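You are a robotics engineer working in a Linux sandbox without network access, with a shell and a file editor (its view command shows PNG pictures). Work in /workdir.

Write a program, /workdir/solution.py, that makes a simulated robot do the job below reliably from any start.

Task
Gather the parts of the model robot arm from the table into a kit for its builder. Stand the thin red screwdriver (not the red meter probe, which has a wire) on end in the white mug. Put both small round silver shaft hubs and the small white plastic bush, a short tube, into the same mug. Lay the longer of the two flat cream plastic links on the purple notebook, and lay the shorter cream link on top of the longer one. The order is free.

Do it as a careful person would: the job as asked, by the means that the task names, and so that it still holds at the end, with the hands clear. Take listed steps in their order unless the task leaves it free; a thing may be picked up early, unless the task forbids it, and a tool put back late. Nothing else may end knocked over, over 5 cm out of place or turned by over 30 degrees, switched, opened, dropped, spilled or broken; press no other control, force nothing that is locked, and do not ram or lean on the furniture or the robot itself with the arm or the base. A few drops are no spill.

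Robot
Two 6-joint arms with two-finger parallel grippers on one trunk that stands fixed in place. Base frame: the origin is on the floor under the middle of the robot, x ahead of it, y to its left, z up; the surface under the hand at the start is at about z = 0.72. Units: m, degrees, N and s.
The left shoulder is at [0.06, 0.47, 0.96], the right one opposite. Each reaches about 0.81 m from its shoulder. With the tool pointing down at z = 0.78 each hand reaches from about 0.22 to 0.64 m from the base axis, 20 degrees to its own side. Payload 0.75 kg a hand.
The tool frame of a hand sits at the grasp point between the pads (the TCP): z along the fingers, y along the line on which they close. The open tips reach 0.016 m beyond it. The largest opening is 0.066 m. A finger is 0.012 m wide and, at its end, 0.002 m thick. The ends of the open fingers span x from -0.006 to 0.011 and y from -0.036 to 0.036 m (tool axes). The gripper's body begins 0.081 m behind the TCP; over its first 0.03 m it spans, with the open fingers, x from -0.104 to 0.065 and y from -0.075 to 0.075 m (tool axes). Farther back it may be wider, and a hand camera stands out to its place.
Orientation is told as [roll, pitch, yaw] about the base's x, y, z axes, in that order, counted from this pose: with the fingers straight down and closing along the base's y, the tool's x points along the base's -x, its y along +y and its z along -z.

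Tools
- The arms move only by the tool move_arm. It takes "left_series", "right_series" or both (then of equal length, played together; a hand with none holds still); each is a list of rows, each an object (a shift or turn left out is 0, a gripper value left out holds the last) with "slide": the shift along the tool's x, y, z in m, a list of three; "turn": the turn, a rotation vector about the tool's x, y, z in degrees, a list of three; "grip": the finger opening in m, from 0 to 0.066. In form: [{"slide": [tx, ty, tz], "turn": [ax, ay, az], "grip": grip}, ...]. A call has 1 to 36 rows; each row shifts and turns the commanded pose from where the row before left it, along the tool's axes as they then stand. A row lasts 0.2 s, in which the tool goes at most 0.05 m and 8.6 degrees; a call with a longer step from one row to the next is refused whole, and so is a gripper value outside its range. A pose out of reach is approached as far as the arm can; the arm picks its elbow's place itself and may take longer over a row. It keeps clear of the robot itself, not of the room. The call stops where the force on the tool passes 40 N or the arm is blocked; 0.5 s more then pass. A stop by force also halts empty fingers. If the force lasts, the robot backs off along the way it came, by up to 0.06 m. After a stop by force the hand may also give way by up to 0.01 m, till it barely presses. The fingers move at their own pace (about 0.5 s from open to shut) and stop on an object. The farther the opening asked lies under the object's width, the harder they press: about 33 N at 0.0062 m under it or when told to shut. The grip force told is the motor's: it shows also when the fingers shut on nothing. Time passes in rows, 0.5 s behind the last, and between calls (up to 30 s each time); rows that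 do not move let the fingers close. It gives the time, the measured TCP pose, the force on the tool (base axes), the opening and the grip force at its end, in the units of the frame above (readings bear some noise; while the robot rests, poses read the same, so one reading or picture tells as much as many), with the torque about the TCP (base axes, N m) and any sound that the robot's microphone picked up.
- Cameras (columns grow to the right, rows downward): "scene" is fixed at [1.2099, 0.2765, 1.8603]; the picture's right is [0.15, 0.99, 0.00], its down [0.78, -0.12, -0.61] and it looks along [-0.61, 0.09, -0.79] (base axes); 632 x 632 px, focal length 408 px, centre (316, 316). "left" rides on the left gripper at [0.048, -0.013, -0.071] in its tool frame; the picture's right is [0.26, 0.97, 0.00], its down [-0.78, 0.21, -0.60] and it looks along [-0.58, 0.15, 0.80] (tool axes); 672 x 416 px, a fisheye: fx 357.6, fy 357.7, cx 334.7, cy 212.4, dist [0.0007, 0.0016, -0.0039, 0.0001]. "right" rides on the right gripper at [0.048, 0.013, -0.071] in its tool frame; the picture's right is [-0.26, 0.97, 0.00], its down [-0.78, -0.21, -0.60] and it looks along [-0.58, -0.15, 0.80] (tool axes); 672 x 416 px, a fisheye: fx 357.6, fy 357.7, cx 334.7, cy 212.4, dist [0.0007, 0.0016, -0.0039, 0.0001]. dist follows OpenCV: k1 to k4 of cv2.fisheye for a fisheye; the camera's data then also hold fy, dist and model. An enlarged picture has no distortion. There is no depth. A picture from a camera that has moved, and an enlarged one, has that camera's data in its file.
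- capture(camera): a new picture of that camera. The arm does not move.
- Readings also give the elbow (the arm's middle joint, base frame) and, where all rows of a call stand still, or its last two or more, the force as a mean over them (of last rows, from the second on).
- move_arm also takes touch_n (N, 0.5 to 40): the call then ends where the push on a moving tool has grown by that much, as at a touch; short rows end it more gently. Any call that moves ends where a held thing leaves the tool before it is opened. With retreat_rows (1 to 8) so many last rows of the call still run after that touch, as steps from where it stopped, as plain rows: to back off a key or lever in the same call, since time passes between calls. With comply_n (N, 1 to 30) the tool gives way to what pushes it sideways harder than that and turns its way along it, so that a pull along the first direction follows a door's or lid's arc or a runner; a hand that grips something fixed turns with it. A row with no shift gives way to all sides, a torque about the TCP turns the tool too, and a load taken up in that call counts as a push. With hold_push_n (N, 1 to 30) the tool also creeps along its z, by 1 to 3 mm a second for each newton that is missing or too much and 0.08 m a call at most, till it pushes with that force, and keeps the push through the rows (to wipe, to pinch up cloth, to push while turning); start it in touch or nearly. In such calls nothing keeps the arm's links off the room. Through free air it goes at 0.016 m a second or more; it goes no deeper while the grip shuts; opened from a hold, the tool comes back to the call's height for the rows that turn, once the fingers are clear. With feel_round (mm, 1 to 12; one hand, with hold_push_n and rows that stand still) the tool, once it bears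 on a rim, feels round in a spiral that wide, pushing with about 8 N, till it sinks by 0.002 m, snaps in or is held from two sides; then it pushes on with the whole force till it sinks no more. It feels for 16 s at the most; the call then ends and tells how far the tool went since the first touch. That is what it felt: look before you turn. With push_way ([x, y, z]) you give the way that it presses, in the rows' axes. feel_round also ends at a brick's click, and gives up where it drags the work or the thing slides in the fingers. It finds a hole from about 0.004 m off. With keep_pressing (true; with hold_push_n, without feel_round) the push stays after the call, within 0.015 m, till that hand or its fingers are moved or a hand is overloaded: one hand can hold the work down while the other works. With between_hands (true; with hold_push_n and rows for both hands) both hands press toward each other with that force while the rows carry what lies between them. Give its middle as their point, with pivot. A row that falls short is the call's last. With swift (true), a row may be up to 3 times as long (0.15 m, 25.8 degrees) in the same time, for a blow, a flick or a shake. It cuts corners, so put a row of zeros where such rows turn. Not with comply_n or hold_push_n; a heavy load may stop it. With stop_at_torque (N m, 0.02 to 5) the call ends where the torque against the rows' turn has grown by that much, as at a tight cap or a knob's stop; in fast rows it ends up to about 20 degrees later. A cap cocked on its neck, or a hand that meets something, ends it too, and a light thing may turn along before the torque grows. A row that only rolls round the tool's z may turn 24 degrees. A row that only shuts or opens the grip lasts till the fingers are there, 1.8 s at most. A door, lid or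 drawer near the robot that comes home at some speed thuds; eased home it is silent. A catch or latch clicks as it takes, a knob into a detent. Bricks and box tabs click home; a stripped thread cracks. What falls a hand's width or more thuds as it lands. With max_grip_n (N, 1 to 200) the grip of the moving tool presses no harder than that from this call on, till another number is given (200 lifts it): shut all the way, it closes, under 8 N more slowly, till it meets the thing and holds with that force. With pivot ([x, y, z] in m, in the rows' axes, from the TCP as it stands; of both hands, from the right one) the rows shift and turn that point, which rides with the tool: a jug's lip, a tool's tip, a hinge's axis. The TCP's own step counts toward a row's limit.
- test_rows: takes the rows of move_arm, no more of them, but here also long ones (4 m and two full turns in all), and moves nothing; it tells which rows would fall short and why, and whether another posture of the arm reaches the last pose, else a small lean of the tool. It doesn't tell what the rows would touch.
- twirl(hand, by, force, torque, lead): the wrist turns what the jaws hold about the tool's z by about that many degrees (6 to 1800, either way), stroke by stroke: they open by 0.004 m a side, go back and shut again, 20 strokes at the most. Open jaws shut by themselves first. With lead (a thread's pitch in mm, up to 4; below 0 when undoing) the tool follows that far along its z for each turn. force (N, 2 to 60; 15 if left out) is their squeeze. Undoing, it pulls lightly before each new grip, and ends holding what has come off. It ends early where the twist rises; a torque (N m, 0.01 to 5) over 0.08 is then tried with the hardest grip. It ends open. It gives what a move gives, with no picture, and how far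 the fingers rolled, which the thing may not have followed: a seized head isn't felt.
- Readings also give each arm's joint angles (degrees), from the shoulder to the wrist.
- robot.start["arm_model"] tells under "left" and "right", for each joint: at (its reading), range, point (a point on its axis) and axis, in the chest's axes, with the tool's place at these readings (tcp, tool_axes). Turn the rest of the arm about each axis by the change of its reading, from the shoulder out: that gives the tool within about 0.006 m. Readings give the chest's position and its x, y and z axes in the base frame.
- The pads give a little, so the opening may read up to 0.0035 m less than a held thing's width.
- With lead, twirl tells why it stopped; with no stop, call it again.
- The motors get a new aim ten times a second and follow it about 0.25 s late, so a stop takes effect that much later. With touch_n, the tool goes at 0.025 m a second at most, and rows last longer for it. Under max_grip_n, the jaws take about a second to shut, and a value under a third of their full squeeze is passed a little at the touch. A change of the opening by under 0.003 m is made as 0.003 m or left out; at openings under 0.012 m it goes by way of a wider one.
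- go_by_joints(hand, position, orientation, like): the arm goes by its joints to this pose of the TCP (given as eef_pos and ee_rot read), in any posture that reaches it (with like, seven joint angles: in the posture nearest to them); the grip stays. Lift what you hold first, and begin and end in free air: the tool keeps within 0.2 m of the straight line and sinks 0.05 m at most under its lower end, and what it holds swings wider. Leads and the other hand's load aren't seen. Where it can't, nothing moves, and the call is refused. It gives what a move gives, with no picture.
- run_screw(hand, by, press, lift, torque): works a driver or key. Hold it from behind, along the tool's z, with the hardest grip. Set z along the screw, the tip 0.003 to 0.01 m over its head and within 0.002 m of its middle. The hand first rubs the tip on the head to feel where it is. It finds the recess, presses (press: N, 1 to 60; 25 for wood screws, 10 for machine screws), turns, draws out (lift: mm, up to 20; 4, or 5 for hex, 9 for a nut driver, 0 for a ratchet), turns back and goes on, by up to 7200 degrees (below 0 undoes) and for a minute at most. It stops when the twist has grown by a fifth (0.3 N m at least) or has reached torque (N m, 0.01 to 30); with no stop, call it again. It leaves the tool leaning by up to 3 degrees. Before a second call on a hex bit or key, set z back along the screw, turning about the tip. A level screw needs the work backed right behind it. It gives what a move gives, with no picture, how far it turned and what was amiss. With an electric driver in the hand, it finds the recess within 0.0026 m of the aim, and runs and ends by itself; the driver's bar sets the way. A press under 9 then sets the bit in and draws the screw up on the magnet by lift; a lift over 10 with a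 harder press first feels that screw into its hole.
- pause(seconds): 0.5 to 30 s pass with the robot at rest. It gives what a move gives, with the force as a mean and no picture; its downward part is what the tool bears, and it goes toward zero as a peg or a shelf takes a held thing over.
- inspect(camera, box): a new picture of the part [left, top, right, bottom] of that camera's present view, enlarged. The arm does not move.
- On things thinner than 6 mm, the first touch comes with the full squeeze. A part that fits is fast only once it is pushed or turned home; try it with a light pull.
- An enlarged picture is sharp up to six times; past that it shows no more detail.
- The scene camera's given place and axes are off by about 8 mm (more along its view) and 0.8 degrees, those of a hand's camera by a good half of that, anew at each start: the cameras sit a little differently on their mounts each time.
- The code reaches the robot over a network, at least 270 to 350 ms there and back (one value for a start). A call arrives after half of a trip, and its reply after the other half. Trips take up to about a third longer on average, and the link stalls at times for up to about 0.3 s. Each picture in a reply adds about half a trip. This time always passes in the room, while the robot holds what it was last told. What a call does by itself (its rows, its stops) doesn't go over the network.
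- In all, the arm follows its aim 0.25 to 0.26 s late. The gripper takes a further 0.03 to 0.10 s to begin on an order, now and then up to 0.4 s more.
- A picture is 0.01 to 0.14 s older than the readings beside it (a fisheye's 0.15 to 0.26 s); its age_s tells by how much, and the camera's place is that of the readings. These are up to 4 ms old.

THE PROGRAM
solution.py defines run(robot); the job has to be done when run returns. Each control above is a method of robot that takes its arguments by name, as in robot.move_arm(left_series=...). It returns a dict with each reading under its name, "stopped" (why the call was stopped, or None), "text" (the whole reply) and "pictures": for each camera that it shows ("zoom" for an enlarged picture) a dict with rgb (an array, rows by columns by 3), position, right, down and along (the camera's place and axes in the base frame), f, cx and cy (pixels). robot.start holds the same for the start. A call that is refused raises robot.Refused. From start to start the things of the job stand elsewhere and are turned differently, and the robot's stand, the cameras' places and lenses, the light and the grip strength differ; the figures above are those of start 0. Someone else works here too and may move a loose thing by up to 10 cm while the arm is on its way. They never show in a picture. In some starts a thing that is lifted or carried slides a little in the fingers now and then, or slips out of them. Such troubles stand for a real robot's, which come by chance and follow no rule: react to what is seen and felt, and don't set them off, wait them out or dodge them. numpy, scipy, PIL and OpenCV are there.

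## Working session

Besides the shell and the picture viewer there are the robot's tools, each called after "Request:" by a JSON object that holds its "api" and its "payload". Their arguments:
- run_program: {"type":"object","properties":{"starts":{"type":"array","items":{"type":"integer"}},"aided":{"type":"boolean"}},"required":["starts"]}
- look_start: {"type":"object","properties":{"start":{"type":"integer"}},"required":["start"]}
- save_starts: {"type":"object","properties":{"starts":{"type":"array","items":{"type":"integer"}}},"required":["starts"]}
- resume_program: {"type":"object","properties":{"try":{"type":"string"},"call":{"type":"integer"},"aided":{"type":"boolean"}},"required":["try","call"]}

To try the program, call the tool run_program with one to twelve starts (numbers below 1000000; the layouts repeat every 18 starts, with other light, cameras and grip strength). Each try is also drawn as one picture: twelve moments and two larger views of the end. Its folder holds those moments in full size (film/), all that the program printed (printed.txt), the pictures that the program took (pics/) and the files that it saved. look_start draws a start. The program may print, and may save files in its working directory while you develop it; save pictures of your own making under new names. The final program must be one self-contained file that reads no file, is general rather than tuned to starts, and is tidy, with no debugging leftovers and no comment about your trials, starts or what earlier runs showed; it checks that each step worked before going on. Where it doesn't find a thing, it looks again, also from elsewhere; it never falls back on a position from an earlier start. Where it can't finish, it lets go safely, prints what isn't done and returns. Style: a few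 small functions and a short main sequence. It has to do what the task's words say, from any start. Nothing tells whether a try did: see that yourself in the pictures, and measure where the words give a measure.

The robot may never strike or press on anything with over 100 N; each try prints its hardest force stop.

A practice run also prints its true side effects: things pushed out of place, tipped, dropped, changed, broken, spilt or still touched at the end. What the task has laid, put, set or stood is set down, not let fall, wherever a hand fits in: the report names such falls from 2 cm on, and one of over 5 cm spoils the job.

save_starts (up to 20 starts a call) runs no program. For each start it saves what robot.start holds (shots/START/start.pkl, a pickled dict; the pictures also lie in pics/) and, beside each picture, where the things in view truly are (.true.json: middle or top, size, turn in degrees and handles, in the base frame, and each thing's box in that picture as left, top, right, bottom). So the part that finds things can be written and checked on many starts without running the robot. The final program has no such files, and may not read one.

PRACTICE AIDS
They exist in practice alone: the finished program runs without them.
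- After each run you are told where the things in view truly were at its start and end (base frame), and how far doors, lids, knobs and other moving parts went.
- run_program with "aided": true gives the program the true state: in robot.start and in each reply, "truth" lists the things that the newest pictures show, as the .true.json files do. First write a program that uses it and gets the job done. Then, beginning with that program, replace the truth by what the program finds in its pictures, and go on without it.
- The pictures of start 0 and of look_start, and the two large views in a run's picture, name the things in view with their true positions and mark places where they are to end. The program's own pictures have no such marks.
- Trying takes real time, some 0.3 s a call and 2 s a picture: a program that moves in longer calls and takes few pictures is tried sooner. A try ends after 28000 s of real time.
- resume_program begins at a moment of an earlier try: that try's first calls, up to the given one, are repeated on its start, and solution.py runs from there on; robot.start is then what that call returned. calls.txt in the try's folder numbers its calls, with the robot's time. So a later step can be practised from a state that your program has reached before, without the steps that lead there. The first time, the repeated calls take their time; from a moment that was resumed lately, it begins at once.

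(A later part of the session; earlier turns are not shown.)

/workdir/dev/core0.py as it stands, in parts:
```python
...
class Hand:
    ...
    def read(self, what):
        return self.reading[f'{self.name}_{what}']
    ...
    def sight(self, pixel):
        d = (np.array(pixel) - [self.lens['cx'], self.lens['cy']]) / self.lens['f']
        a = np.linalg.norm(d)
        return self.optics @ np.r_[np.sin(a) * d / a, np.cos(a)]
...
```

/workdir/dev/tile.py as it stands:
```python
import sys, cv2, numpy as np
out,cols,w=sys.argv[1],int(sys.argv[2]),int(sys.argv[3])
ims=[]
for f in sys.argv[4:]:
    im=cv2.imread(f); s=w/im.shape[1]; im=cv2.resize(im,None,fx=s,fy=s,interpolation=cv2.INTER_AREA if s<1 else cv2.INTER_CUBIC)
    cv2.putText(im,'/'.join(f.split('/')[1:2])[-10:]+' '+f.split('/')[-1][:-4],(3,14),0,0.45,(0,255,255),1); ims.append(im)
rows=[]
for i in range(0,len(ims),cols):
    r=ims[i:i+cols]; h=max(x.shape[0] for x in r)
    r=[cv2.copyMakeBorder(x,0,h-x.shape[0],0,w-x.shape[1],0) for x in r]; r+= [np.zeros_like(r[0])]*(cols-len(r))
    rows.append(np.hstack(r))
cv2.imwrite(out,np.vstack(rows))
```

View /workdir/dev/m0.png

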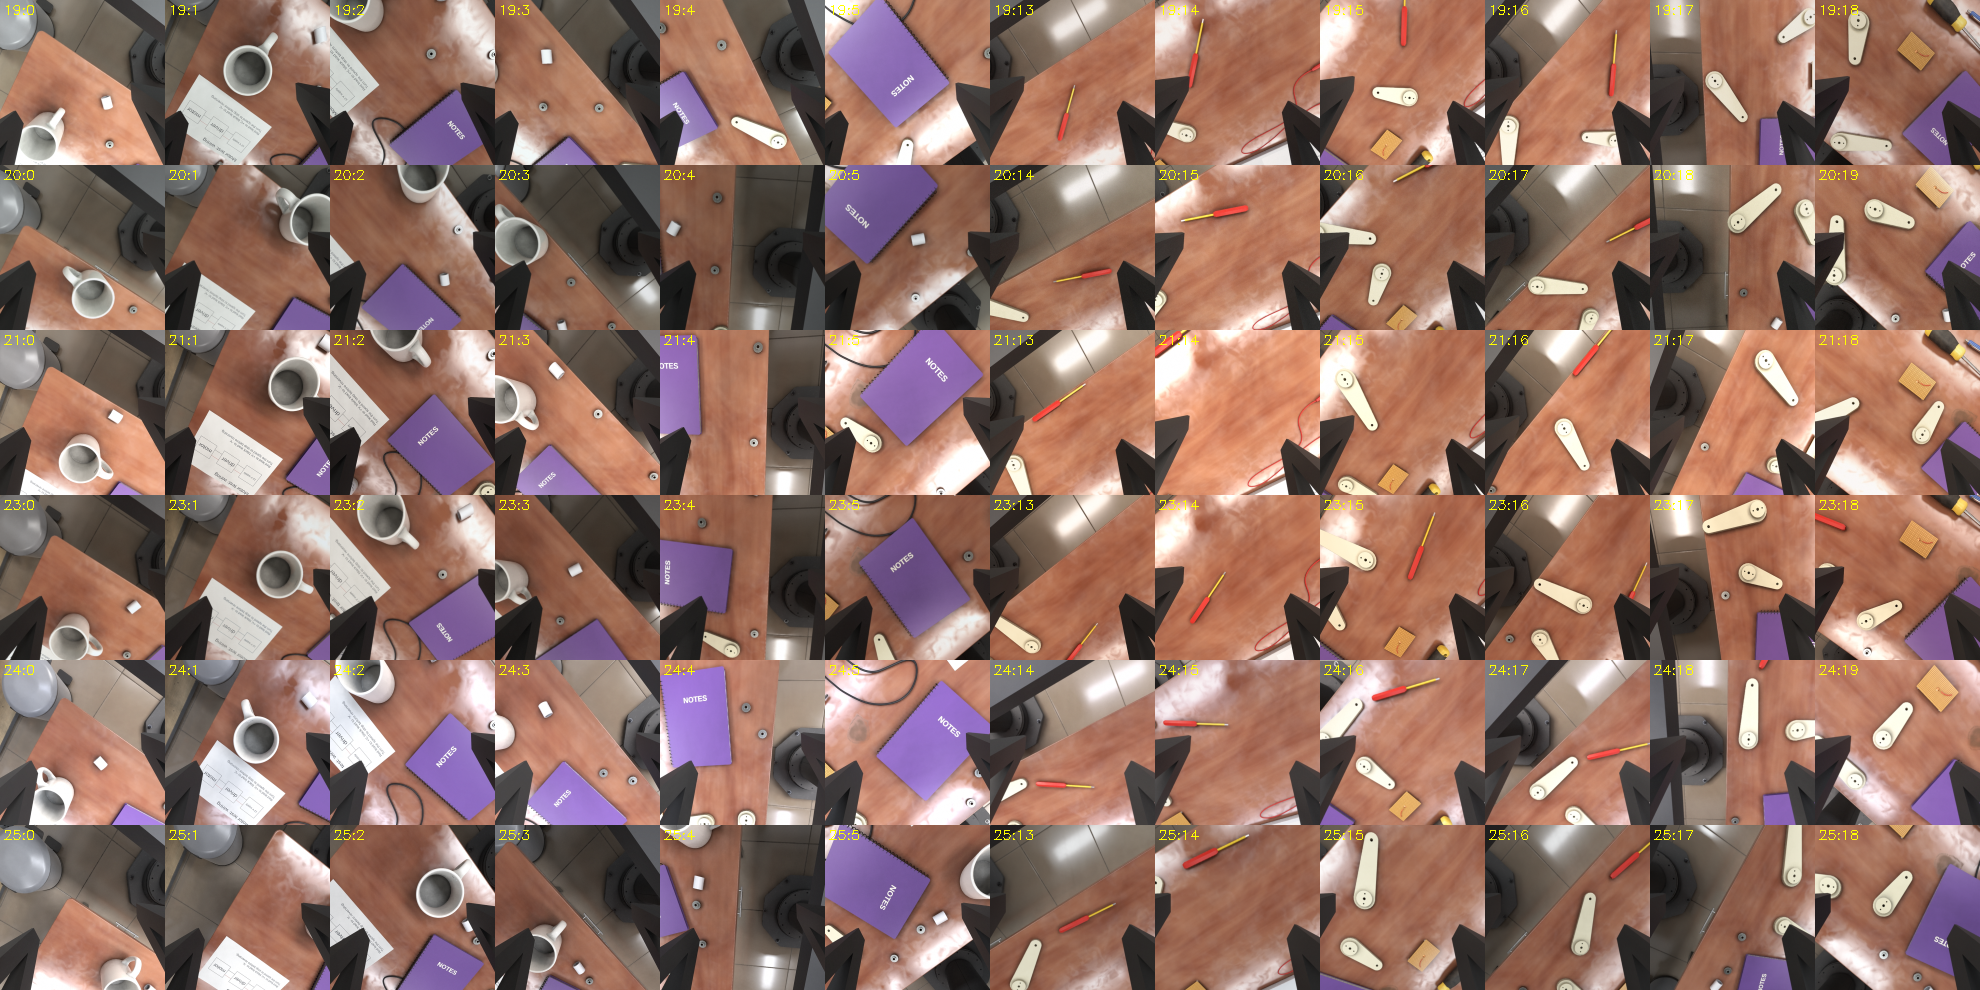

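View /workdir/dev/m1.png

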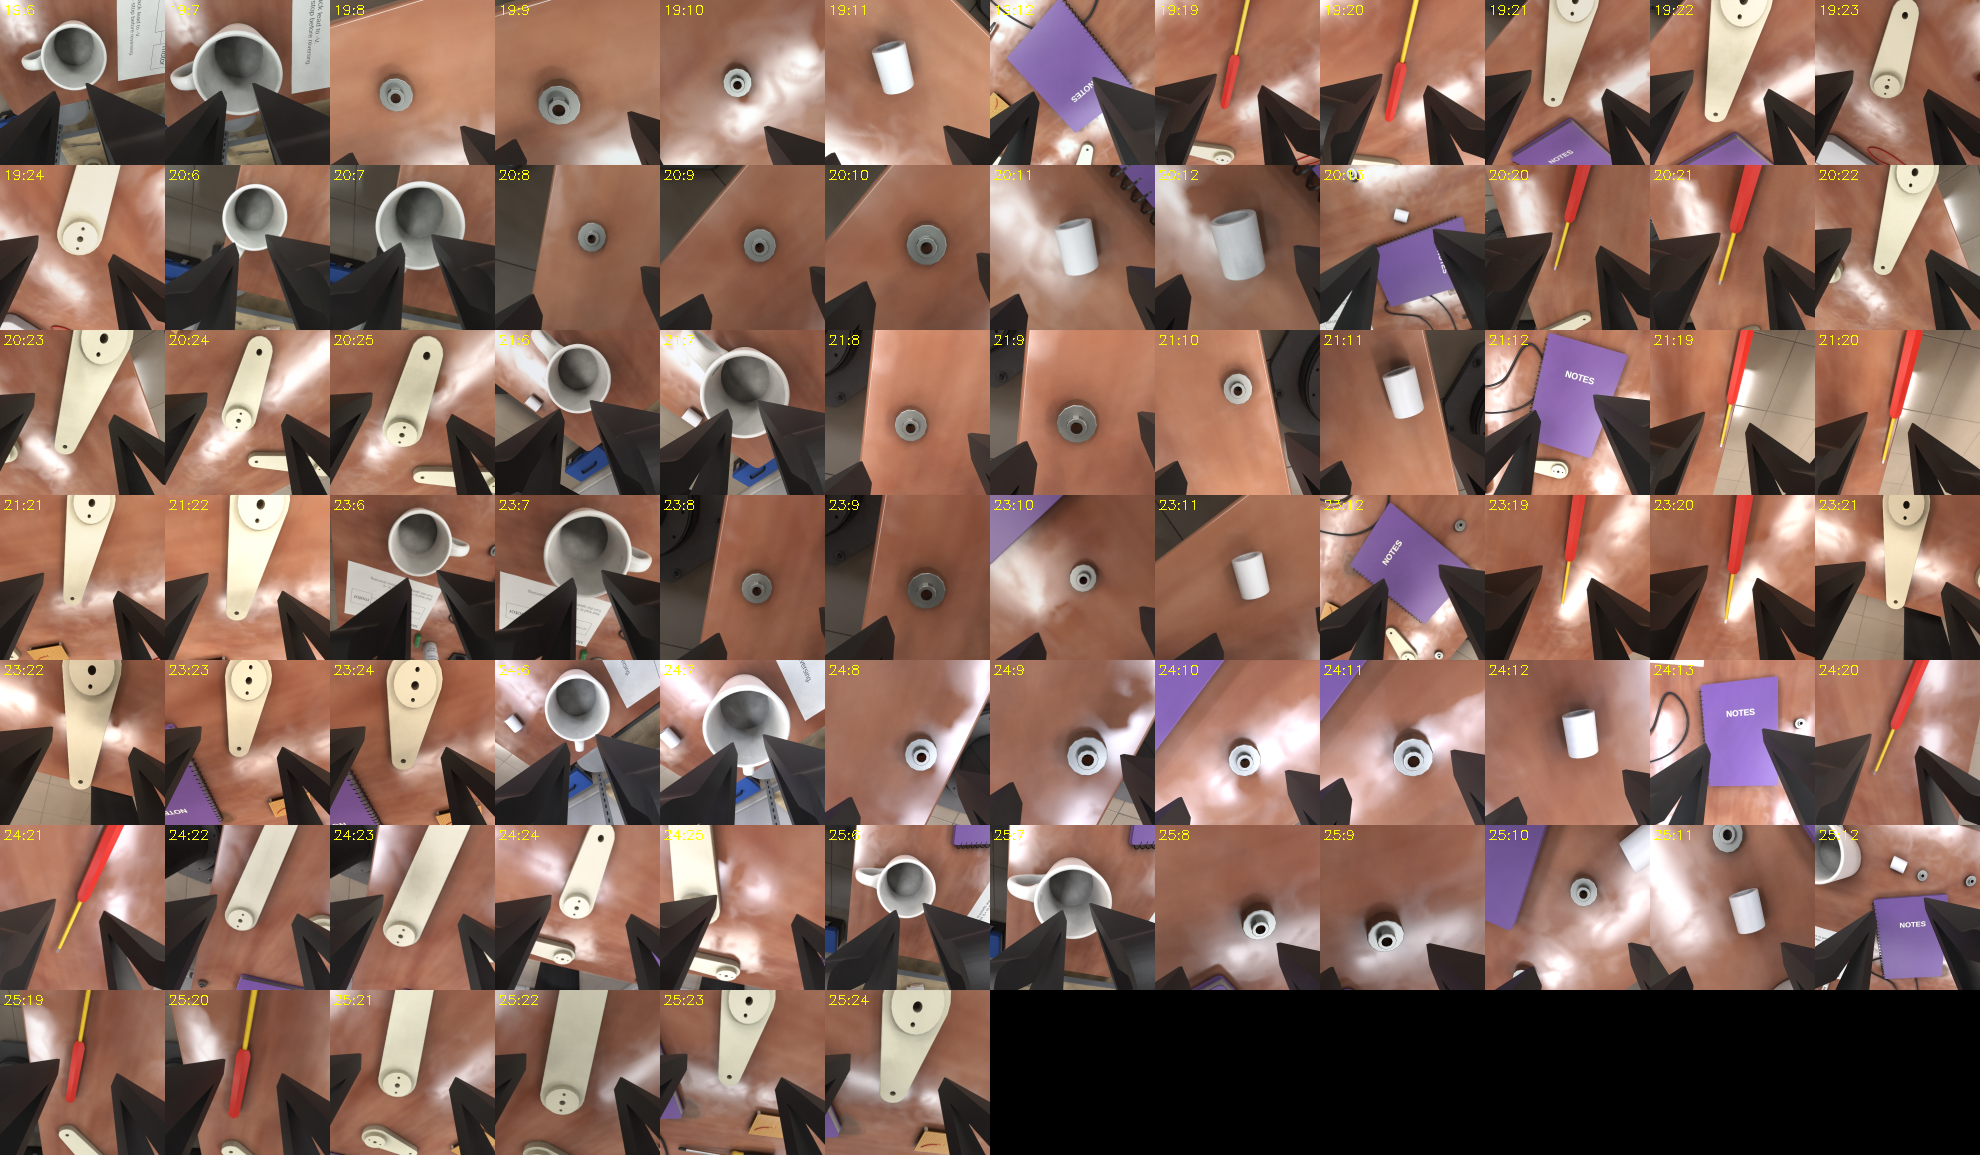

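```bash
cd /workdir; cat > dev/p0_head.py <<'E'
"""Gathers the parts of a model robot arm into a kit, with two arms and their hand cameras."""
import itertools
from collections import namedtuple

import cv2
import numpy as np
from scipy.optimize import least_squares
from scipy.spatial.transform import Rotation

TABLE = 0.72
UP = np.array([0.0, 0.0, 1.0])


def turn(yaw, pitch=0.0):
    return Rotation.from_euler('ZY', [yaw, pitch], degrees=True).as_matrix()


def wrap(angle):
    return (angle + 180) % 360 - 180


def unit(v):
    return v / (np.linalg.norm(v, axis=-1, keepdims=True) + 1e-12)


def apart(a, b):
    """Level distance between points."""
    return np.linalg.norm(np.asarray(a)[..., :2] - np.asarray(b)[..., :2], axis=-1)

E
cat > dev/p1_shapes.py <<'E'

# ---- What the things look like: convex parts, in mm from the middle of each thing's foot ----

def disc(x, radius, *heights):
    angles = np.linspace(0, 2 * np.pi, 32, endpoint=False)
    return np.array([(x + radius * np.cos(a), radius * np.sin(a), z) for z in heights for a in angles]) / 1000


def rod(height, *sections):
    """A round bar along x, from (x, radius) pairs."""
    return np.vstack([disc(height, radius, x)[:, ::-1] for x, radius in sections])


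def block(xs, ys, zs):
    return np.array(list(itertools.product(xs, ys, zs))) / 1000


def link_parts(length):
    boss, end = 22 - length / 2, length / 2 - 13
    return [(np.vstack([disc(boss, 22, 0, 10), disc(end, 13, 0, 10)]), 'pale'),
            (disc(boss, 16, 17), None), (disc(boss, 2.8, 17), 'hole'), (disc(end, 2.8, 10), 'hole')]


Shape = namedtuple('Shape', 'parts level grain yaws')
SHAPES = {
    'hub': Shape([(disc(0, 10, 8), 'pale'), (disc(0, 3, 12), 'hole')], 0.008, 0.001, [0]),
    'bush': Shape([(rod(10, (-13, 10), (13, 10)), 'pale')], 0.010, 0.001, range(0, 180, 12)),
    'mug': Shape([(disc(0, 39, 95), 'pale'), (disc(0, 35.5, 95), None)], 0.095, 0.0015, [0]),
    'notebook': Shape([(block((-75, 75), (-105, 105), (4, 15)), 'purple')], 0.013, 0.003, range(0, 180, 5)),
    'long link': Shape(link_parts(145), 0.010, 0.002, range(0, 360, 5)),
    'short link': Shape(link_parts(110), 0.010, 0.002, range(0, 360, 5)),
    'screwdriver': Shape([(rod(5.5, (-72.5, 5), (-68, 6), (-2, 6), (2.5, 4.5)), 'red'),
                          (rod(5.5, (2.5, 2.2), (64.5, 2.2)), 'yellow')], 0.006, 0.0015, range(0, 360, 4)),
}


class Thing(namedtuple('Thing', 'kind at axes score', defaults=[0.0])):
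    @property
    def yaw(self):
        return np.degrees(np.arctan2(self.axes[1, 0], self.axes[0, 0]))

    def place(self, points):
        return self.at + np.asarray(points) @ self.axes.T

    def parts(self):
        return [(self.place(points), colour) for points, colour in SHAPES[self.kind].parts]

E
cat > dev/p2_vision.py <<'E'

# ---- Finding things in a picture ----

class View:
    """An enlarged picture with the camera's true place and the part that the hand hides."""

    def __init__(self, picture, origin, axes, in_the_way):
        self.rgb = picture['rgb'].astype(np.float32)
        self.f, self.centre = picture['f'], np.array([picture['cx'], picture['cy']])
        self.origin, self.axes = origin, axes
        hidden = np.zeros(self.rgb.shape[:2], np.uint8)
        for points in in_the_way:
            cv2.fillConvexPoly(hidden, cv2.convexHull(self.project(points).astype(np.int32)), 1)
        self.clear = 1 - cv2.dilate(hidden, np.ones((3, 3)), iterations=int(self.f / 50)).astype(np.float32)

    def project(self, points):
        v = (points - self.origin) @ self.axes
        return self.f * v[..., :2] / np.maximum(v[..., 2:], 0.005) + self.centre

    def ray(self, pixel):
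        return self.axes @ np.r_[(pixel - self.centre) / self.f, 1]

    def sample(self, pixels, blur):
        """Brightness, redness and blueness (logarithmic) at a grid of pixels, and which of them are in view."""
        pixels = pixels.astype(np.float32)
        smooth = cv2.GaussianBlur(self.rgb, (0, 0), max(blur, 0.6))
        r, g, b = cv2.split(np.log(cv2.remap(smooth, pixels, None, cv2.INTER_LINEAR, borderMode=cv2.BORDER_REPLICATE) + 8))
        return np.dstack([g / 2, r - g, b - g]), cv2.remap(self.clear, pixels, None, cv2.INTER_LINEAR) > 0.99

    def plan(self, middle, radius, grain):
        """The level square round a point as if seen from straight above."""
        steps = np.arange(-radius, radius, grain)
        grid = middle + np.dstack([*np.meshgrid(steps, steps), np.zeros((len(steps),) * 2)])
        return (grid, *self.sample(self.project(grid), 0.5 * grain * self.f / np.linalg.norm(middle - self.origin)))


def has_colour(tones, colour):
    red, blue = tones[..., 1], tones[..., 2]
    return {'pale': (red < 0.2) & (abs(blue) < 0.4), 'purple': (red > 0.05) & (blue > 0.28), 'red': red > 0.75,
            'yellow': (red < 0.33) & (blue < -0.42), 'wood': (red > 0.2) & (red < 0.7) & (abs(blue + 0.2) < 0.22)}[colour]


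def outline(points, eye, count):
    """Evenly spaced points on the rim of a convex part as seen from eye, and the rim's direction there."""
    flat = (points - eye)[:, :2] / (eye - points)[:, 2:]
    hull = cv2.convexHull(flat.astype(np.float32), returnPoints=False)[:, 0]
    hull = np.r_[hull, hull[0]]
    run = np.r_[0, np.cumsum(apart(flat[hull[1:]], flat[hull[:-1]]))]
    at = lambda s: np.stack([np.interp(s * run[-1] / count, run, c) for c in points[hull].T], axis=1)
    spots = np.arange(count) + 0.5
    return at(spots), unit(at(spots + 0.3) - at(spots - 0.3))


def rim(thing, eye):
    """The outlines of all parts, with more points on the longer ones."""
    lines = [outline(points, eye, int(8 + 350 * np.ptp(points, axis=0).max())) for points, _ in thing.parts()]
    return [np.vstack(column) for column in zip(*lines)]


def candidates(view, kind, middle, radius, count):
    """Places and turns at which the edges and colours of a level thing match best."""
    shape = SHAPES[kind]
    half = int(np.linalg.norm(np.vstack([p for p, _ in shape.parts])[:, :2], axis=1).max() / shape.grain) + 4
    grid, tones, seen = view.plan(middle + shape.level * UP, radius + half * shape.grain, shape.grain)
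    slope = (cv2.Sobel(tones, -1, 1, 0) + 1j * cv2.Sobel(tones, -1, 0, 1)) / 8
    edges = seen * (slope ** 2).sum(2) / ((abs(slope) ** 2).sum(2) + 0.03 ** 2)
    colours = {c: seen * (has_colour(tones, c) - 0.5) for _, c in shape.parts if c not in (None, 'hole')}
    if not all((layer > 0).any() for layer in colours.values()):
        return []
    layers = np.dstack([edges.real, edges.imag, *colours.values()]).astype(np.float32)
    cell = lambda points: np.round((points - middle)[:, :2] / shape.grain).astype(np.int32) + half
    scores = []
    for yaw in shape.yaws:
        thing = Thing(kind, middle, turn(yaw))
        mask = np.zeros((2 * half + 1, 2 * half + 1, layers.shape[2]), np.float32)
        points, along = rim(thing, middle + 10 * UP)
        double = (along[:, 0] + 1j * along[:, 1]) ** 2 / -len(points)
        np.add.at(mask[..., :2], tuple(cell(points).T[::-1]), np.c_[double.real, double.imag])
        for points, colour in thing.parts():
            if colour in colours:
                inside = cv2.fillConvexPoly(np.zeros(mask.shape[:2]), cv2.convexHull(cell(points)), 1)
                around = cv2.dilate(inside, np.ones((7, 7))) - inside
                mask[..., 2 + list(colours).index(colour)] = (inside / inside.sum() - 0.5 * around / around.sum()) / len(colours)
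        scores.append(cv2.matchTemplate(layers, mask, cv2.TM_CCORR))
    best, turns = np.max(scores, axis=0), np.argmax(scores, axis=0)
    peaks = np.argwhere((best == cv2.dilate(best, np.ones((half, half)))) & (best > 0.35))
    peaks = sorted(map(tuple, peaks), key=lambda peak: -best[peak])[:count]
    return [Thing(kind, grid[i + half, j + half] - shape.level * UP, turn(shape.yaws[turns[i, j]]), best[i, j]) for i, j in peaks]


def edge_search(view, thing, reach):
    """For each point of the thing's outline, the nearest strong edge across it, up to reach (m) away."""
    points, along = rim(thing, view.origin)
    pixels = view.project(points)
    across = unit(view.project(points + 0.001 * along) - pixels)[:, ::-1] * [1, -1]
    span = max(reach * view.f / np.linalg.norm(points.mean(0) - view.origin), 3)
    steps = np.linspace(-span, span, 25)
    tones, seen = view.sample(pixels[:, None] + steps[:, None] * across[:, None], span / 12)
    contrast = np.linalg.norm(tones[:, 4:] - tones[:, :-4], axis=2)
    best = (contrast * (1 - 0.5 * (steps[2:-2] / span) ** 2)).argmax(1)
    found = (contrast.max(1) > 0.04) & (best > 0) & (best < 20)
    return points, across, pixels + steps[best + 2, None] * across, found, seen.all(1)


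def refine(view, thing, slack):
    """Shifts and turns the thing till its outline lies on the picture's edges; slack is how far it may (m, rad)."""
    pivot, change = thing.at + SHAPES[thing.kind].level * thing.axes[:, 2], np.zeros(6)
    scale = np.linalg.norm(pivot - view.origin) / view.f
    fitted = thing

    def moved(x):
        spin = Rotation.from_rotvec(x[3:] * slack[3:]).as_matrix()
        return thing._replace(at=pivot + x[:3] * slack[:3] + spin @ (thing.at - pivot), axes=spin @ thing.axes)

    for reach in SHAPES[thing.kind].grain * np.array([3, 2, 1.2, 0.8]):
        points, across, edge, found, seen = edge_search(view, fitted, reach)
        local, use = (points - fitted.at) @ fitted.axes, found & seen
        gaps = lambda x: ((view.project(moved(x).place(local)) - edge) * across).sum(1) * scale
        change = least_squares(lambda x: np.r_[gaps(x)[use] / (reach / 4), x], change, loss='soft_l1', max_nfev=6).x
        fitted = moved(change)
    on_edge = use & (abs(gaps(change)) < max(0.45 * reach, 1.2 * scale))
    return fitted, on_edge.sum() / max(seen.sum(), 1), seen.mean()


def colour_match(view, thing):
    """The least share, among the thing's parts, of what is seen of a part that has its colour."""
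    shares, body = [1.0], None
    for points, colour in thing.parts():
        if colour is not None:
            middle = points.mean(0)
            spots = middle + np.array([0.45, 0.65, 0.85] if colour != 'hole' else [0, 0.3])[:, None, None] * (outline(points, view.origin, 24)[0] - middle)
            tones, seen = view.sample(view.project(spots), 0.6)
            if seen.sum() > 3 and colour != 'hole':
                shares.append(has_colour(tones, colour)[seen].mean())
                body = np.median(tones[seen][:, 0])
            elif seen.sum() > 3 and body is not None:
                shares.append(0.5 + 0.5 * (tones[seen][:, 0] < body - 0.12).mean())
    return min(shares)

E
cat > dev/ev1.py <<'E'
import sys,pickle,time
exec(''.join(open(f'/workdir/dev/{n}.py').read() for n in ('p0_head','p1_shapes','p2_vision')))
np.set_printoptions(precision=1,suppress=True,linewidth=200)
KIND={'shaft hub':'hub','nylon bush':'bush','mug':'mug','notebook':'notebook','long link':'long link','short link':'short link','insulated screwdriver':'screwdriver'}
def fingers(gap):
    out=[]
    for s in (1,-1):
        out.append(np.array([(x,s*(gap/2+y),.016-h) for h,t,x0,x1 in [(0,.002,-.003,.008),(.022,.012,-.01,.014),(.049,.025,-.019,.023),(.066,.028,-.026,.029)] for x in (x0,x1) for y in (0,t)]))
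    return out
def Rtool(rot): return Rotation.from_euler('xyz',rot,degrees=True).as_matrix()*[-1,1,-1]
def mkview(e):
    h=e['hand'];p=e['pic'];A=Rtool(e['read'][h+'_ee_rot']);tcp=np.array(e['read'][h+'_eef_pos'])
    return View(p,np.array(p['position']),np.array([p['right'],p['down'],p['along']]).T,[tcp+f@A.T for f in fingers(e['read'][h+'_finger_gap'])]),tcp,A
def truths(e):
    out=[]
    for t in e['truth']:
        if t['name'] in KIND:
            c=np.r_[t['centre'][:2],TABLE]; k=KIND[t['name']]; yaw=t['yaw']+(90 if k=='screwdriver' else 0)
            if k=='mug': c=c-turn(yaw)@[.019,0,0]
            out.append(Thing(k,c,turn(yaw)))
    return out
def draw(v,things,col=(0,255,0),im=None):
    if im is None: im=(v.rgb*(0.6+0.4*v.clear[...,None])).astype(np.uint8)[...,::-1].copy()
    for t in things:
        for q in v.project(rim(t,v.origin)[0]): cv2.circle(im,tuple(np.round(q*16).astype(int)),24,col,-1,cv2.LINE_AA,4)
    return im
SL=np.array([.01,.01,.01,.03,.03,.2])
if __name__=='__main__':
    L=pickle.load(open(sys.argv[1]+'/log.pkl','rb'))['log']; n=0
    for k,e in enumerate(L):
        if e['tag']=='survey': continue
        v,tcp,A=mkview(e); kind=KIND[e['tag']]; T=min([t for t in truths(e) if t.kind==kind],key=lambda t:apart(t.at,tcp))
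        t0=time.time(); C=candidates(v,kind,T.at,.04,2); t1=time.time(); R=[refine(v,c,SL) for c in C]; t2=time.time()
        print(k,kind,'t%.2f %.2f'%(t1-t0,t2-t1),*['| %.2f e%.2f s%.2f c%.2f %s %.0f'%(c.score,r[1],r[2],colour_match(v,r[0]),(r[0].at-T.at)*1e3,wrap(r[0].yaw-T.yaw)) for c,r in zip(C,R)])
        cv2.imwrite(f'dev/o_{n:02d}.png',draw(v,[r[0] for r in R[:1]])); n+=1
E
rm dev/o_*.png; python dev/ev1.py runs/006_start22; python dev/tile.py dev/m0.png 3 660 dev/o_{01,03,07,10,11,13}.png
```

```text
4 mug t0.01 0.02 | 1.28 e0.64 s0.96 c1.00 [-3.  12.9  5.9] 61
5 mug t0.01 0.02 | 1.00 e0.87 s0.69 c1.00 [0.  9.  3.7] 55
6 hub t0.01 0.03 | 1.42 e1.00 s1.00 c0.99 [-3.8  6.2 -4.7] 39 | 0.54 e0.18 s0.92 c0.50 [-38.   -6.2  11. ] 34
7 hub t0.01 0.04 | 1.37 e1.00 s1.00 c0.93 [-2.9  4.  -4.2] 36 | 0.47 e0.30 s0.83 c0.50 [-38.1  12.8 -12. ] 35
8 hub t0.01 0.03 | 1.49 e1.00 s1.00 c0.99 [-4.1  5.2 -3.9] 115 | 0.59 e0.00 s1.00 c0.50 [-36.  13.   0.] 113
9 hub t0.01 0.04 | 1.41 e1.00 s1.00 c0.96 [-2.9  4.1 -1.5] 117 | 0.70 e0.05 s0.92 c0.50 [-24.2  17.6   0.1] 113
10 bush t0.03 0.03 | 1.17 e0.53 s1.00 c1.00 [-10.9   6.1  10. ] -2 | 0.50 e0.80 s0.59 c0.71 [-37.2  22.4  -0.5] 64
11 bush t0.03 0.03 | 1.14 e0.72 s1.00 c1.00 [-8.5  4.6  6.2] -2 | 0.49 e0.00 s0.61 c0.89 [32.  6.  0.] 86
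12 notebook t0.07 0.02 | 1.15 e0.97 s0.70 c0.92 [-12.6   4.9  -3.9] 178
17 screwdriver t0.31 0.02 | 1.31 e1.00 s0.89 c1.00 [ 2.2 -8.1  3.5] 3
18 screwdriver t0.33 0.02 | 1.32 e0.95 s0.90 c1.00 [ 0.8 -4.6  1.4] 3
19 long link t0.15 0.02 | 0.97 e0.96 s0.78 c1.00 [ -2.3 -12.2   4.1] 2
20 long link t0.15 0.02 | 0.97 e0.99 s0.78 c1.00 [ -1.5 -10.4   4.3] 3
21 short link t0.13 0.02 | 1.23 e0.95 s1.00 c1.00 [  1.9 -43.1   1.8] 0
22 short link t0.13 0.02 | 1.00 e0.90 s0.78 c1.00 [-4.5 -8.7 -3.1] 1
```

View /workdir/dev/m0.png

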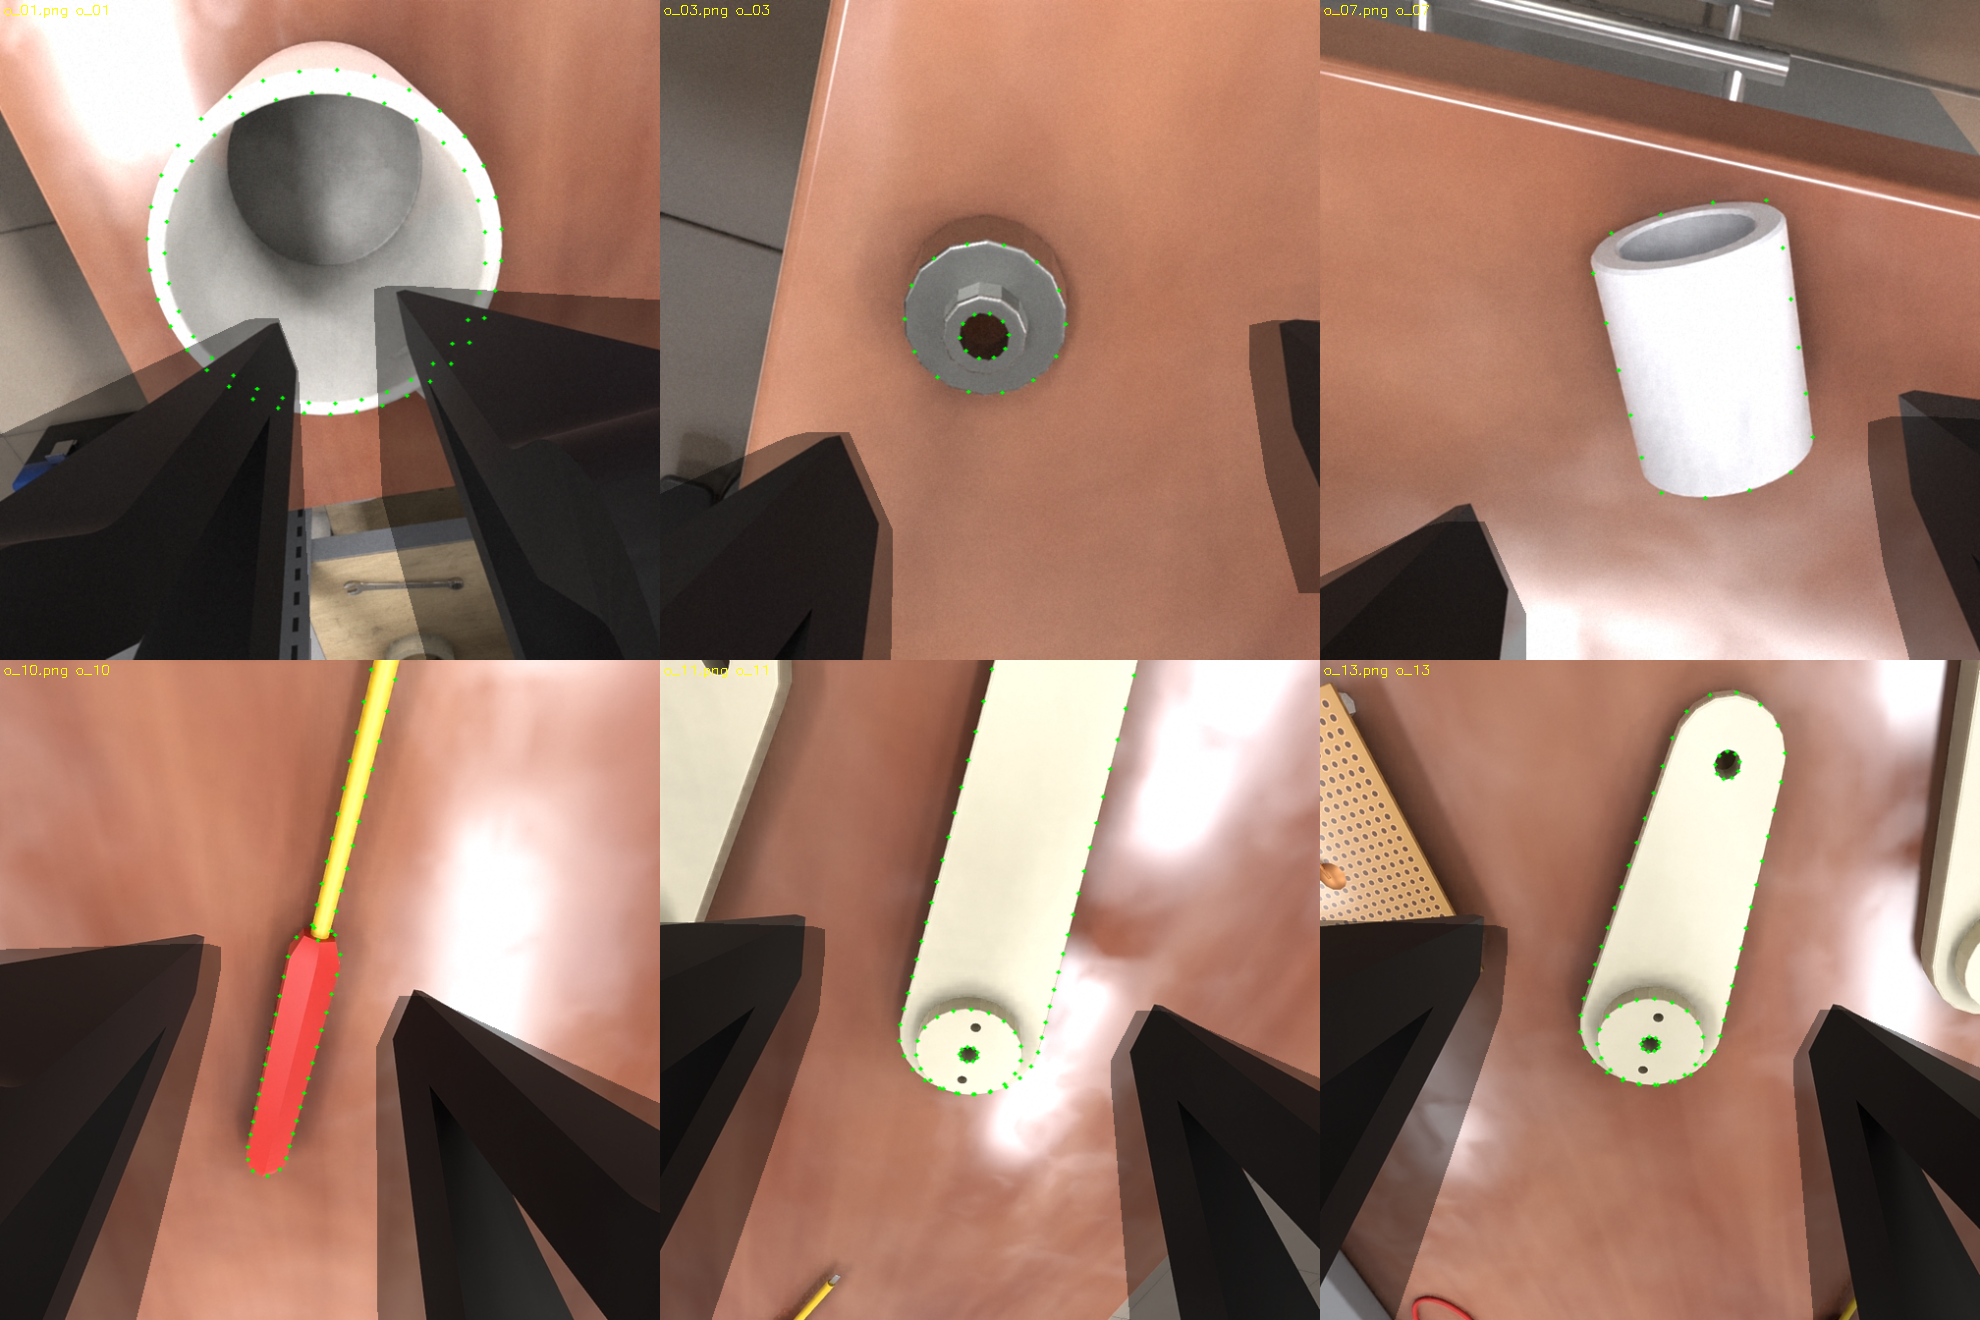

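```bash
cd /workdir; cat > dev/p3_hand.py <<'E'

# ---- The arms ----

class Pose(namedtuple('Pose', 'at yaw pitch')):
    """A place of the grasp point; with a pitch above 0 the fingers point to the camera's side."""

    @property
    def axes(self):
        return turn(self.yaw, self.pitch) * [-1, 1, -1]

    def shifted(self, by):
        return self._replace(at=self.at + by)


def finger_parts(gap):
    sections = [(0, 2, -3, 8), (22, 12, -10, 14), (49, 25, -19, 23), (66, 28, -26, 29)]
    finger = np.array([(x, 500 * gap + y, 16 - back) for back, thick, *xs in sections for x in xs for y in (0, thick)])
    return [finger / 1000, finger / 1000 * [1, -1, 1]]


class Hand:
    """An arm and its camera. The readings are off by a turn (skew) and a height (lift), which it learns."""
    UPPER, FORE, WRIST = 0.3058, 0.3001, 0.1997

    def __init__(self, robot, name, side):
        self.robot, self.name, self.side = robot, name, side
        self.shoulder = np.array([0.06, 0.47 * side, 0.96])
        self.reading, self.lens = robot.start, robot.start['pictures'][name]
        self.skew, self.lift, self.eye_error = np.eye(3), 0.0, np.zeros(3)
        self.sightings, self.held = [], None
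        at, axes = self.command = self.measured()
        self.aim, self.lag = Pose(at, 0.0, 0.0), np.zeros(3)
        self.eye = (self.lens['position'] - at) @ axes
        self.optics = axes.T @ np.transpose([self.lens[k] for k in ('right', 'down', 'along')])

    def read(self, what):
        return self.reading[f'{self.name}_{what}']

    def measured(self):
        axes = Rotation.from_euler('xyz', self.read('ee_rot'), degrees=True).as_matrix() * [-1, 1, -1]
        return self.read('eef_pos') + self.lift * UP, self.skew @ axes

    def view(self, picture):
        axes = np.transpose([picture[k] for k in ('right', 'down', 'along')]) @ self.optics.T
        at, axes = picture['position'] - axes @ self.eye + self.lift * UP, self.skew @ axes
        parts = finger_parts(self.read('finger_gap')) + [p for p, _ in (self.held.parts() if self.held else [])]
        view = View(picture, at + axes @ (self.eye + self.eye_error), axes @ self.optics, [at + p @ axes.T for p in parts])
        view.tool = at, axes
        return view

    def find_fingertips(self, pictures):
        """Works out how the camera sits from the open fingers, which stay dark in all of the pictures."""
        view = self.view(pictures[0])
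        at, axes = view.tool
        light = np.max([cv2.medianBlur(p['rgb'].max(2), 5) for p in pictures], axis=0)
        corners = np.array([(0.008, s * self.read('finger_gap') / 2, 0.016) for s in (1, -1)])
        rows, cols = np.indices(light.shape)
        found = []
        for corner, (u, v) in zip(corners, view.project(at + corners @ axes.T)):
            near = np.hypot(cols - u, rows - v) < 0.13 * view.f
            dark = near & (light < np.percentile(light[near], [3, 75]).mean())
            dark = cv2.morphologyEx(dark.astype(np.uint8), cv2.MORPH_OPEN, np.ones((3, 3)))
            _, labels, stats, _ = cv2.connectedComponentsWithStats(dark)
            spots = np.argwhere(labels == 1 + stats[1:, 4].argmax())[:, ::-1]
            found.append(spots[(spots @ [-0.6 * np.sign(corner[1]), -1]).argmax()])
        fit = least_squares(lambda e: np.r_[(view.project(at + (corners - e) @ axes.T) - found).ravel(), e / 0.005], np.zeros(3))
        self.eye_error = self.eye_error + fit.x
        return found, fit

E
cat > dev/ev2.py <<'E'
exec(open('/workdir/dev/ev1.py').read().split("if __name__")[0]); exec(open('/workdir/dev/p3_hand.py').read())
import glob
class Fake: pass
def load(run):
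    D=pickle.load(open(run+'/log.pkl','rb')); r=Fake(); r.start=D['start']; H={}
    for n,s in(('left',1),('right',-1)):
        h=H[n]=Hand(r,n,s); S=[e for e in D['log'] if e['hand']==n and e['tag']=='survey']
        h.reading=S[0]['read']; h.cal=h.find_fingertips([e['pic'] for e in S])
    return D,H
if __name__=='__main__':
    rows={}
    for run in sorted(glob.glob('runs/00[67]_*')):
        D,H=load(run)
        for n,h in H.items():
            S=[]
            for e in D['log']:
                if e['hand']!=n: continue
                h.reading=e['read']; v=h.view(e['pic'])
                for T in truths(e):
                    if e['tag']!='survey' and (T.kind!=KIND[e['tag']] or apart(T.at,v.tool[0])>.03 and T.kind!='notebook'): continue
                    for c in candidates(v,T.kind,T.at,.04,1):
                        t,ed,s=refine(v,c,SL); t,ed,s=refine(v,t,SL)
                        if ed>.6 and s>.65 and colour_match(v,t)>.7 and apart(t.at,T.at)<.04:
                            lv=SHAPES[T.kind].level
                            S.append((T.kind,e['tag']!='survey',v.tool[0],v.origin,t.at+lv*t.axes[:,2],T.at+lv*UP))
            tcp,org,pt,tr=[np.array([s[i] for s in S]) for i in (2,3,4,5)]
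            def f(x):
                E=Rotation.from_rotvec(x[:3]); o=tcp+x[3:]+E.apply(org-tcp); d=E.apply(pt-org); k=(tr[:,2]-o[:,2])/d[:,2]
                return (o+k[:,None]*d-tr)[:,:2], np.log(k), np.linalg.norm(d,axis=1)
            sol=least_squares(lambda x:np.r_[f(x)[0].ravel()/.002,f(x)[1]/.02],np.zeros(6),loss='cauchy')
            xy,lk,ds=f(sol.x)
            print(run[-7:],n,'eye',h.eye_error*1e3,'res',np.abs(h.cal[1].fun[:4]).max().round(1),'E',np.degrees(sol.x[:3]),'d',sol.x[3:]*1e3,'n',len(S),'xy rms near/far %.1f %.1f'%tuple(1e3*np.sqrt(np.median((xy[ix]**2).sum(1))) for ix in (ds<.25,ds>=.25)))
            for s,l,d in zip(S,lk,ds): rows.setdefault((s[0],d<.25),[]).append((l*100,l*d*1e3))
    for k in sorted(rows): a=np.array(rows[k]); print(k,len(a),'scale%% med %.1f sd %.1f; mm med %.1f sd %.1f'%(np.median(a[:,0]),a[:,0].std(),np.median(a[:,1]),a[:,1].std()))
E
time python dev/ev2.py; python - <<'E'
import json
print([(t['name'],t['size']) for t in json.load(open('/workdir/shots/0/pics/000_scene.true.json'))['things']])
E
```

```text
start22 left eye [-4.1  1.9  4. ] res 0.1 E [ 4.3 -3.4  0.9] d [-0.7  1.1  0.6] n 11 xy rms near/far 3.8 9.2
start22 right eye [-2.7 -2.   1.1] res 2.4 E [-3.5 -2.9  2.6] d [0.4 2.4 2.6] n 15 xy rms near/far 1.6 3.0
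start19 left eye [ 4.1 -0.8 -8.4] res 1.4 E [ 2.7 -2.4 -1.1] d [-0.9  0.6  0.5] n 13 xy rms near/far 1.3 5.4
start19 right eye [-1.8  5.6  8.5] res 0.1 E [3.2 0.1 1.6] d [ 0.8 -0.9 -1.7] n 16 xy rms near/far 2.4 4.1
start20 left eye [-1.4  1.3 -5.5] res 3.7 E [-1.2 -0.9  2.5] d [-0.6 -0.5 -0.1] n 17 xy rms near/far 0.4 2.9
start20 right eye [-2.7 -3.1  1.3] res 0.2 E [0.6 6.  1.5] d [ 3.3 -5.5  6.8] n 11 xy rms near/far 1.6 9.5
start21 left eye [ 9.6 -3.  -7.4] res 0.4 E [ 1.7 -1.1 -2.5] d [-1.  -1.7  0.3] n 10 xy rms near/far 1.1 2.8
start21 right eye [-3.5 -1.8  2.4] res 2.4 E [ 0.2 -0.6 -1.5] d [-2.   1.1  1.6] n 17 xy rms near/far 2.3 2.2
start23 left eye [-0.1  0.5 -3. ] res 1.8 E [ 1.   0.8 -5.3] d [ 2.6 -0.3  1.5] n 19 xy rms near/far 0.7 2.6
start23 right eye [ 4.2 -6.4 -2.6] res 2.4 E [-0.9 -0.1  0.2] d [-2.   1.2  3.2] n 15 xy rms near/far 0.7 1.5
start24 left eye [ 0.  -3.4 -3. ] res 1.8 E [-4.5  7.2  4.6] d [ 5.   6.8 -0.2] n 15 xy rms near/far 1.4 11.0
start24 right eye [-0.3 -5.   0.2] res 1.8 E [-1.8 -1.8  2.7] d [ 0.9 -4.8  5.6] n 19 xy rms near/far 0.8 2.0
start25 left eye [-5.8  4.6  9. ] res 0.6 E [ 1.6 -3.8  0. ] d [-1.8 -0.7  0.1] n 20 xy rms near/far 1.0 6.6
start25 right eye [ 2.3 -1.3 -4.2] res 0.1 E [2.5 0.9 3.3] d [ 0.8  8.7 -2.9] n 14 xy rms near/far 2.6 3.5
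('bush', np.False_) 16 scale% med 6.4 sd 2.1; mm med 22.7 sd 7.6
('bush', np.True_) 8 scale% med 6.0 sd 1.5; mm med 9.3 sd 2.4
('hub', np.False_) 41 scale% med -1.7 sd 1.3; mm med -6.7 sd 5.1
('hub', np.True_) 23 scale% med -1.9 sd 2.6; mm med -2.8 sd 4.6
('long link', np.False_) 18 scale% med -0.1 sd 0.7; mm med -0.3 sd 2.9
('long link', np.True_) 14 scale% med 0.3 sd 0.6; mm med 0.4 sd 0.9
('mug', np.False_) 8 scale% med 3.1 sd 0.8; mm med 8.7 sd 2.3
('mug', np.True_) 8 scale% med 4.3 sd 2.2; mm med 5.9 sd 3.8
('notebook', np.False_) 14 scale% med -0.5 sd 0.5; mm med -1.5 sd 2.0
('screwdriver', np.False_) 20 scale% med 0.5 sd 3.2; mm med 2.1 sd 12.1
('screwdriver', np.True_) 14 scale% med 0.2 sd 1.1; mm med 0.3 sd 1.6
('short link', np.False_) 20 scale% med -0.5 sd 2.2; mm med -2.1 sd 9.6
('short link', np.True_) 8 scale% med -0.3 sd 0.9; mm med -0.5 sd 1.4
real	0m43.939s
user	0m43.867s
sys	0m0.212s
Traceback (most recent call last):
  File "<stdin>", line 2, in <module>
KeyError: 'size'
```

```bash
cd /workdir; python - <<'E'
import re
s=open('dev/p1_shapes.py').read()
s=s.replace("rod(10, (-13, 10), (13, 10))","rod(10, (-12.5, 10), (12.5, 10))")
open('dev/p1_shapes.py','w').write(s)
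import json
print([(t['name'],t.get('size')) for t in json.load(open('/workdir/shots/0/pics/000_scene.true.json'))['things']])
E
cat > dev/ev3.py <<'E'
exec(open('/workdir/dev/ev2.py').read().split("if __name__")[0])
out={}
for run in sorted(glob.glob('runs/00[67]_*')):
    D,H=load(run)
    for n,h in H.items():
        S=[]
        for k,e in enumerate(D['log']):
            if e['hand']!=n: continue
            h.reading=e['read']; v=h.view(e['pic'])
            for T in truths(e):
                if e['tag']!='survey' and (T.kind!=KIND[e['tag']] or apart(T.at,v.tool[0])>.03 and T.kind!='notebook'): continue
                for c in candidates(v,T.kind,T.at,.06,1):
                    t,ed,s=refine(v,c,SL); t,ed,s=refine(v,t,SL)
                    if ed>.55 and s>.65 and colour_match(v,t)>.7 and apart(t.at,T.at)<.06:
                        lv=SHAPES[T.kind].level
                        S.append(dict(k=k,kind=T.kind,tcp=v.tool[0],A=v.tool[1],org=v.origin,pt=t.at+lv*t.axes[:,2],tr=T.at+lv*UP,q=e['read'][n+'_joint angles'],dyaw=wrap(t.yaw-T.yaw)))
        out[run[-2:],n]=(S,D['start']['arm_model'][n])
pickle.dump(out,open('dev/sight.pkl','wb'))
E
python dev/ev3.py; cat > dev/ev4.py <<'E'
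import pickle,numpy as np
from scipy.spatial.transform import Rotation as Ro
from scipy.optimize import least_squares
np.set_printoptions(precision=1,suppress=True,linewidth=200)
O=pickle.load(open('dev/sight.pkl','rb'))
def axes(m,q):
    J=m['joints']; R=np.eye(3); t=np.zeros(3); ax=[];pt=[]
    for j,a in zip(J,q):
        w=R@j['axis']; p=R@j['point']+t; ax.append(w); pt.append(p+[0,0,.96])
        r=Ro.from_rotvec(w*np.radians(a-j['at'])).as_matrix(); R=r@R; t=r@(t-p)+p
    return np.array(ax)[[0,1,3,4,5,6]],np.array(pt)[[0,1,3,4,5,6]]
tot={}
for key,(S,m) in O.items():
    g=lambda k:np.array([s[k] for s in S]); tcp,A,org,pt,tr=map(g,('tcp','A','org','pt','tr'))
    J=[axes(m,s['q']) for s in S]; W=np.array([j[0] for j in J]); P=np.array([j[1] for j in J])
    Wa=np.stack([np.cross(W[:,1],W[:,0]),W[:,1],W[:,0]],1)
    good=np.isin(g('kind'),['long link','short link','notebook']); hasyaw=np.isin(g('kind'),['long link','short link','screwdriver'])
    N=len(S); z=np.zeros((N,3))
    M={'base':(3,lambda x:(z+x,z)),'tool':(3,lambda x:(A@x,z)),'waist':(3,lambda x:(x@Wa,z)),'base+tool':(6,lambda x:(x[:3]+A@x[3:],z)),
       'jointR':(6,lambda x:(x@W,z)),'jointF':(6,lambda x:(x@W,x@np.cross(W,tcp[:,None]-P))),'wrist3':(3,lambda x:(x@W[:,3:],z))}
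    line=''
    for name,(n,fn) in M.items():
        def f(x):
            r,d=fn(x[3:]); E=Ro.from_rotvec(r); o=tcp+d+x[:3]+E.apply(org-tcp); v=E.apply(pt-org); k=(tr[:,2]-o[:,2])/v[:,2]
            return (o+k[:,None]*v-tr)[:,:2],np.log(k),((np.degrees(r[:,2])+g('dyaw')+90)%180-90)
        sol=least_squares(lambda x:np.r_[f(x)[0].ravel()/.002,f(x)[1][good]/.01,f(x)[2][hasyaw]/1,x[:3]/.01,x[3:]/.1],np.zeros(3+n),loss='soft_l1')
        e=np.sqrt(np.mean(np.minimum((f(sol.x)[0]**2).sum(1),.02**2)))*1e3; tot.setdefault(name,[]).append(e)
        line+=' %s %.1f'%(name,e)
        if name in('jointR','jointF'): line+=str(np.degrees(sol.x[3:]))
    print(*key,line)
print({k:np.mean(v).round(2) for k,v in tot.items()})
E
python dev/ev4.py
```

```text
[('insulated screwdriver', [0.011, 0.145, 0.013]), ('mug', [0.116, 0.078, 0.095]), ('motor stand', [0.203, 0.077, 0.159]), ('shaft hub', [0.02, 0.02, 0.012]), ('shaft hub', [0.02, 0.02, 0.012]), ('nylon bush', [0.026, 0.02, 0.02]), ('long link', [0.145, 0.044, 0.017]), ('notebook', [0.155, 0.21, 0.013]), ('short link', [0.11, 0.044, 0.017]), ('wiring sheet', None), ('spray button', None), ('iron cord', None), ('circuit board', [0.07, 0.05, 0.012])]Traceback (most recent call last):
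  File "/workdir/dev/ev3.py", line 1, in <module>
    exec(open('/workdir/dev/ev2.py').read().split("if __name__")[0])
    ~~~~^^^^^^^^^^^^^^^^^^^^^^^^^^^^^^^^^^^^^^^^^^^^^^^^^^^^^^^^^^^^
  File "<string>", line 1
    exec(open('/workdir/dev/ev1.py').read().split("
                                                  ^
SyntaxError: unterminated string literal (detected at line 1)
Traceback (most recent call last):
  File "/workdir/dev/ev4.py", line 5, in <module>
    O=pickle.load(open('dev/sight.pkl','rb'))
                  ~~~~^^^^^^^^^^^^^^^^^^^^^^
FileNotFoundError: [Errno 2] No such file or directory: 'dev/sight.pkl'
```

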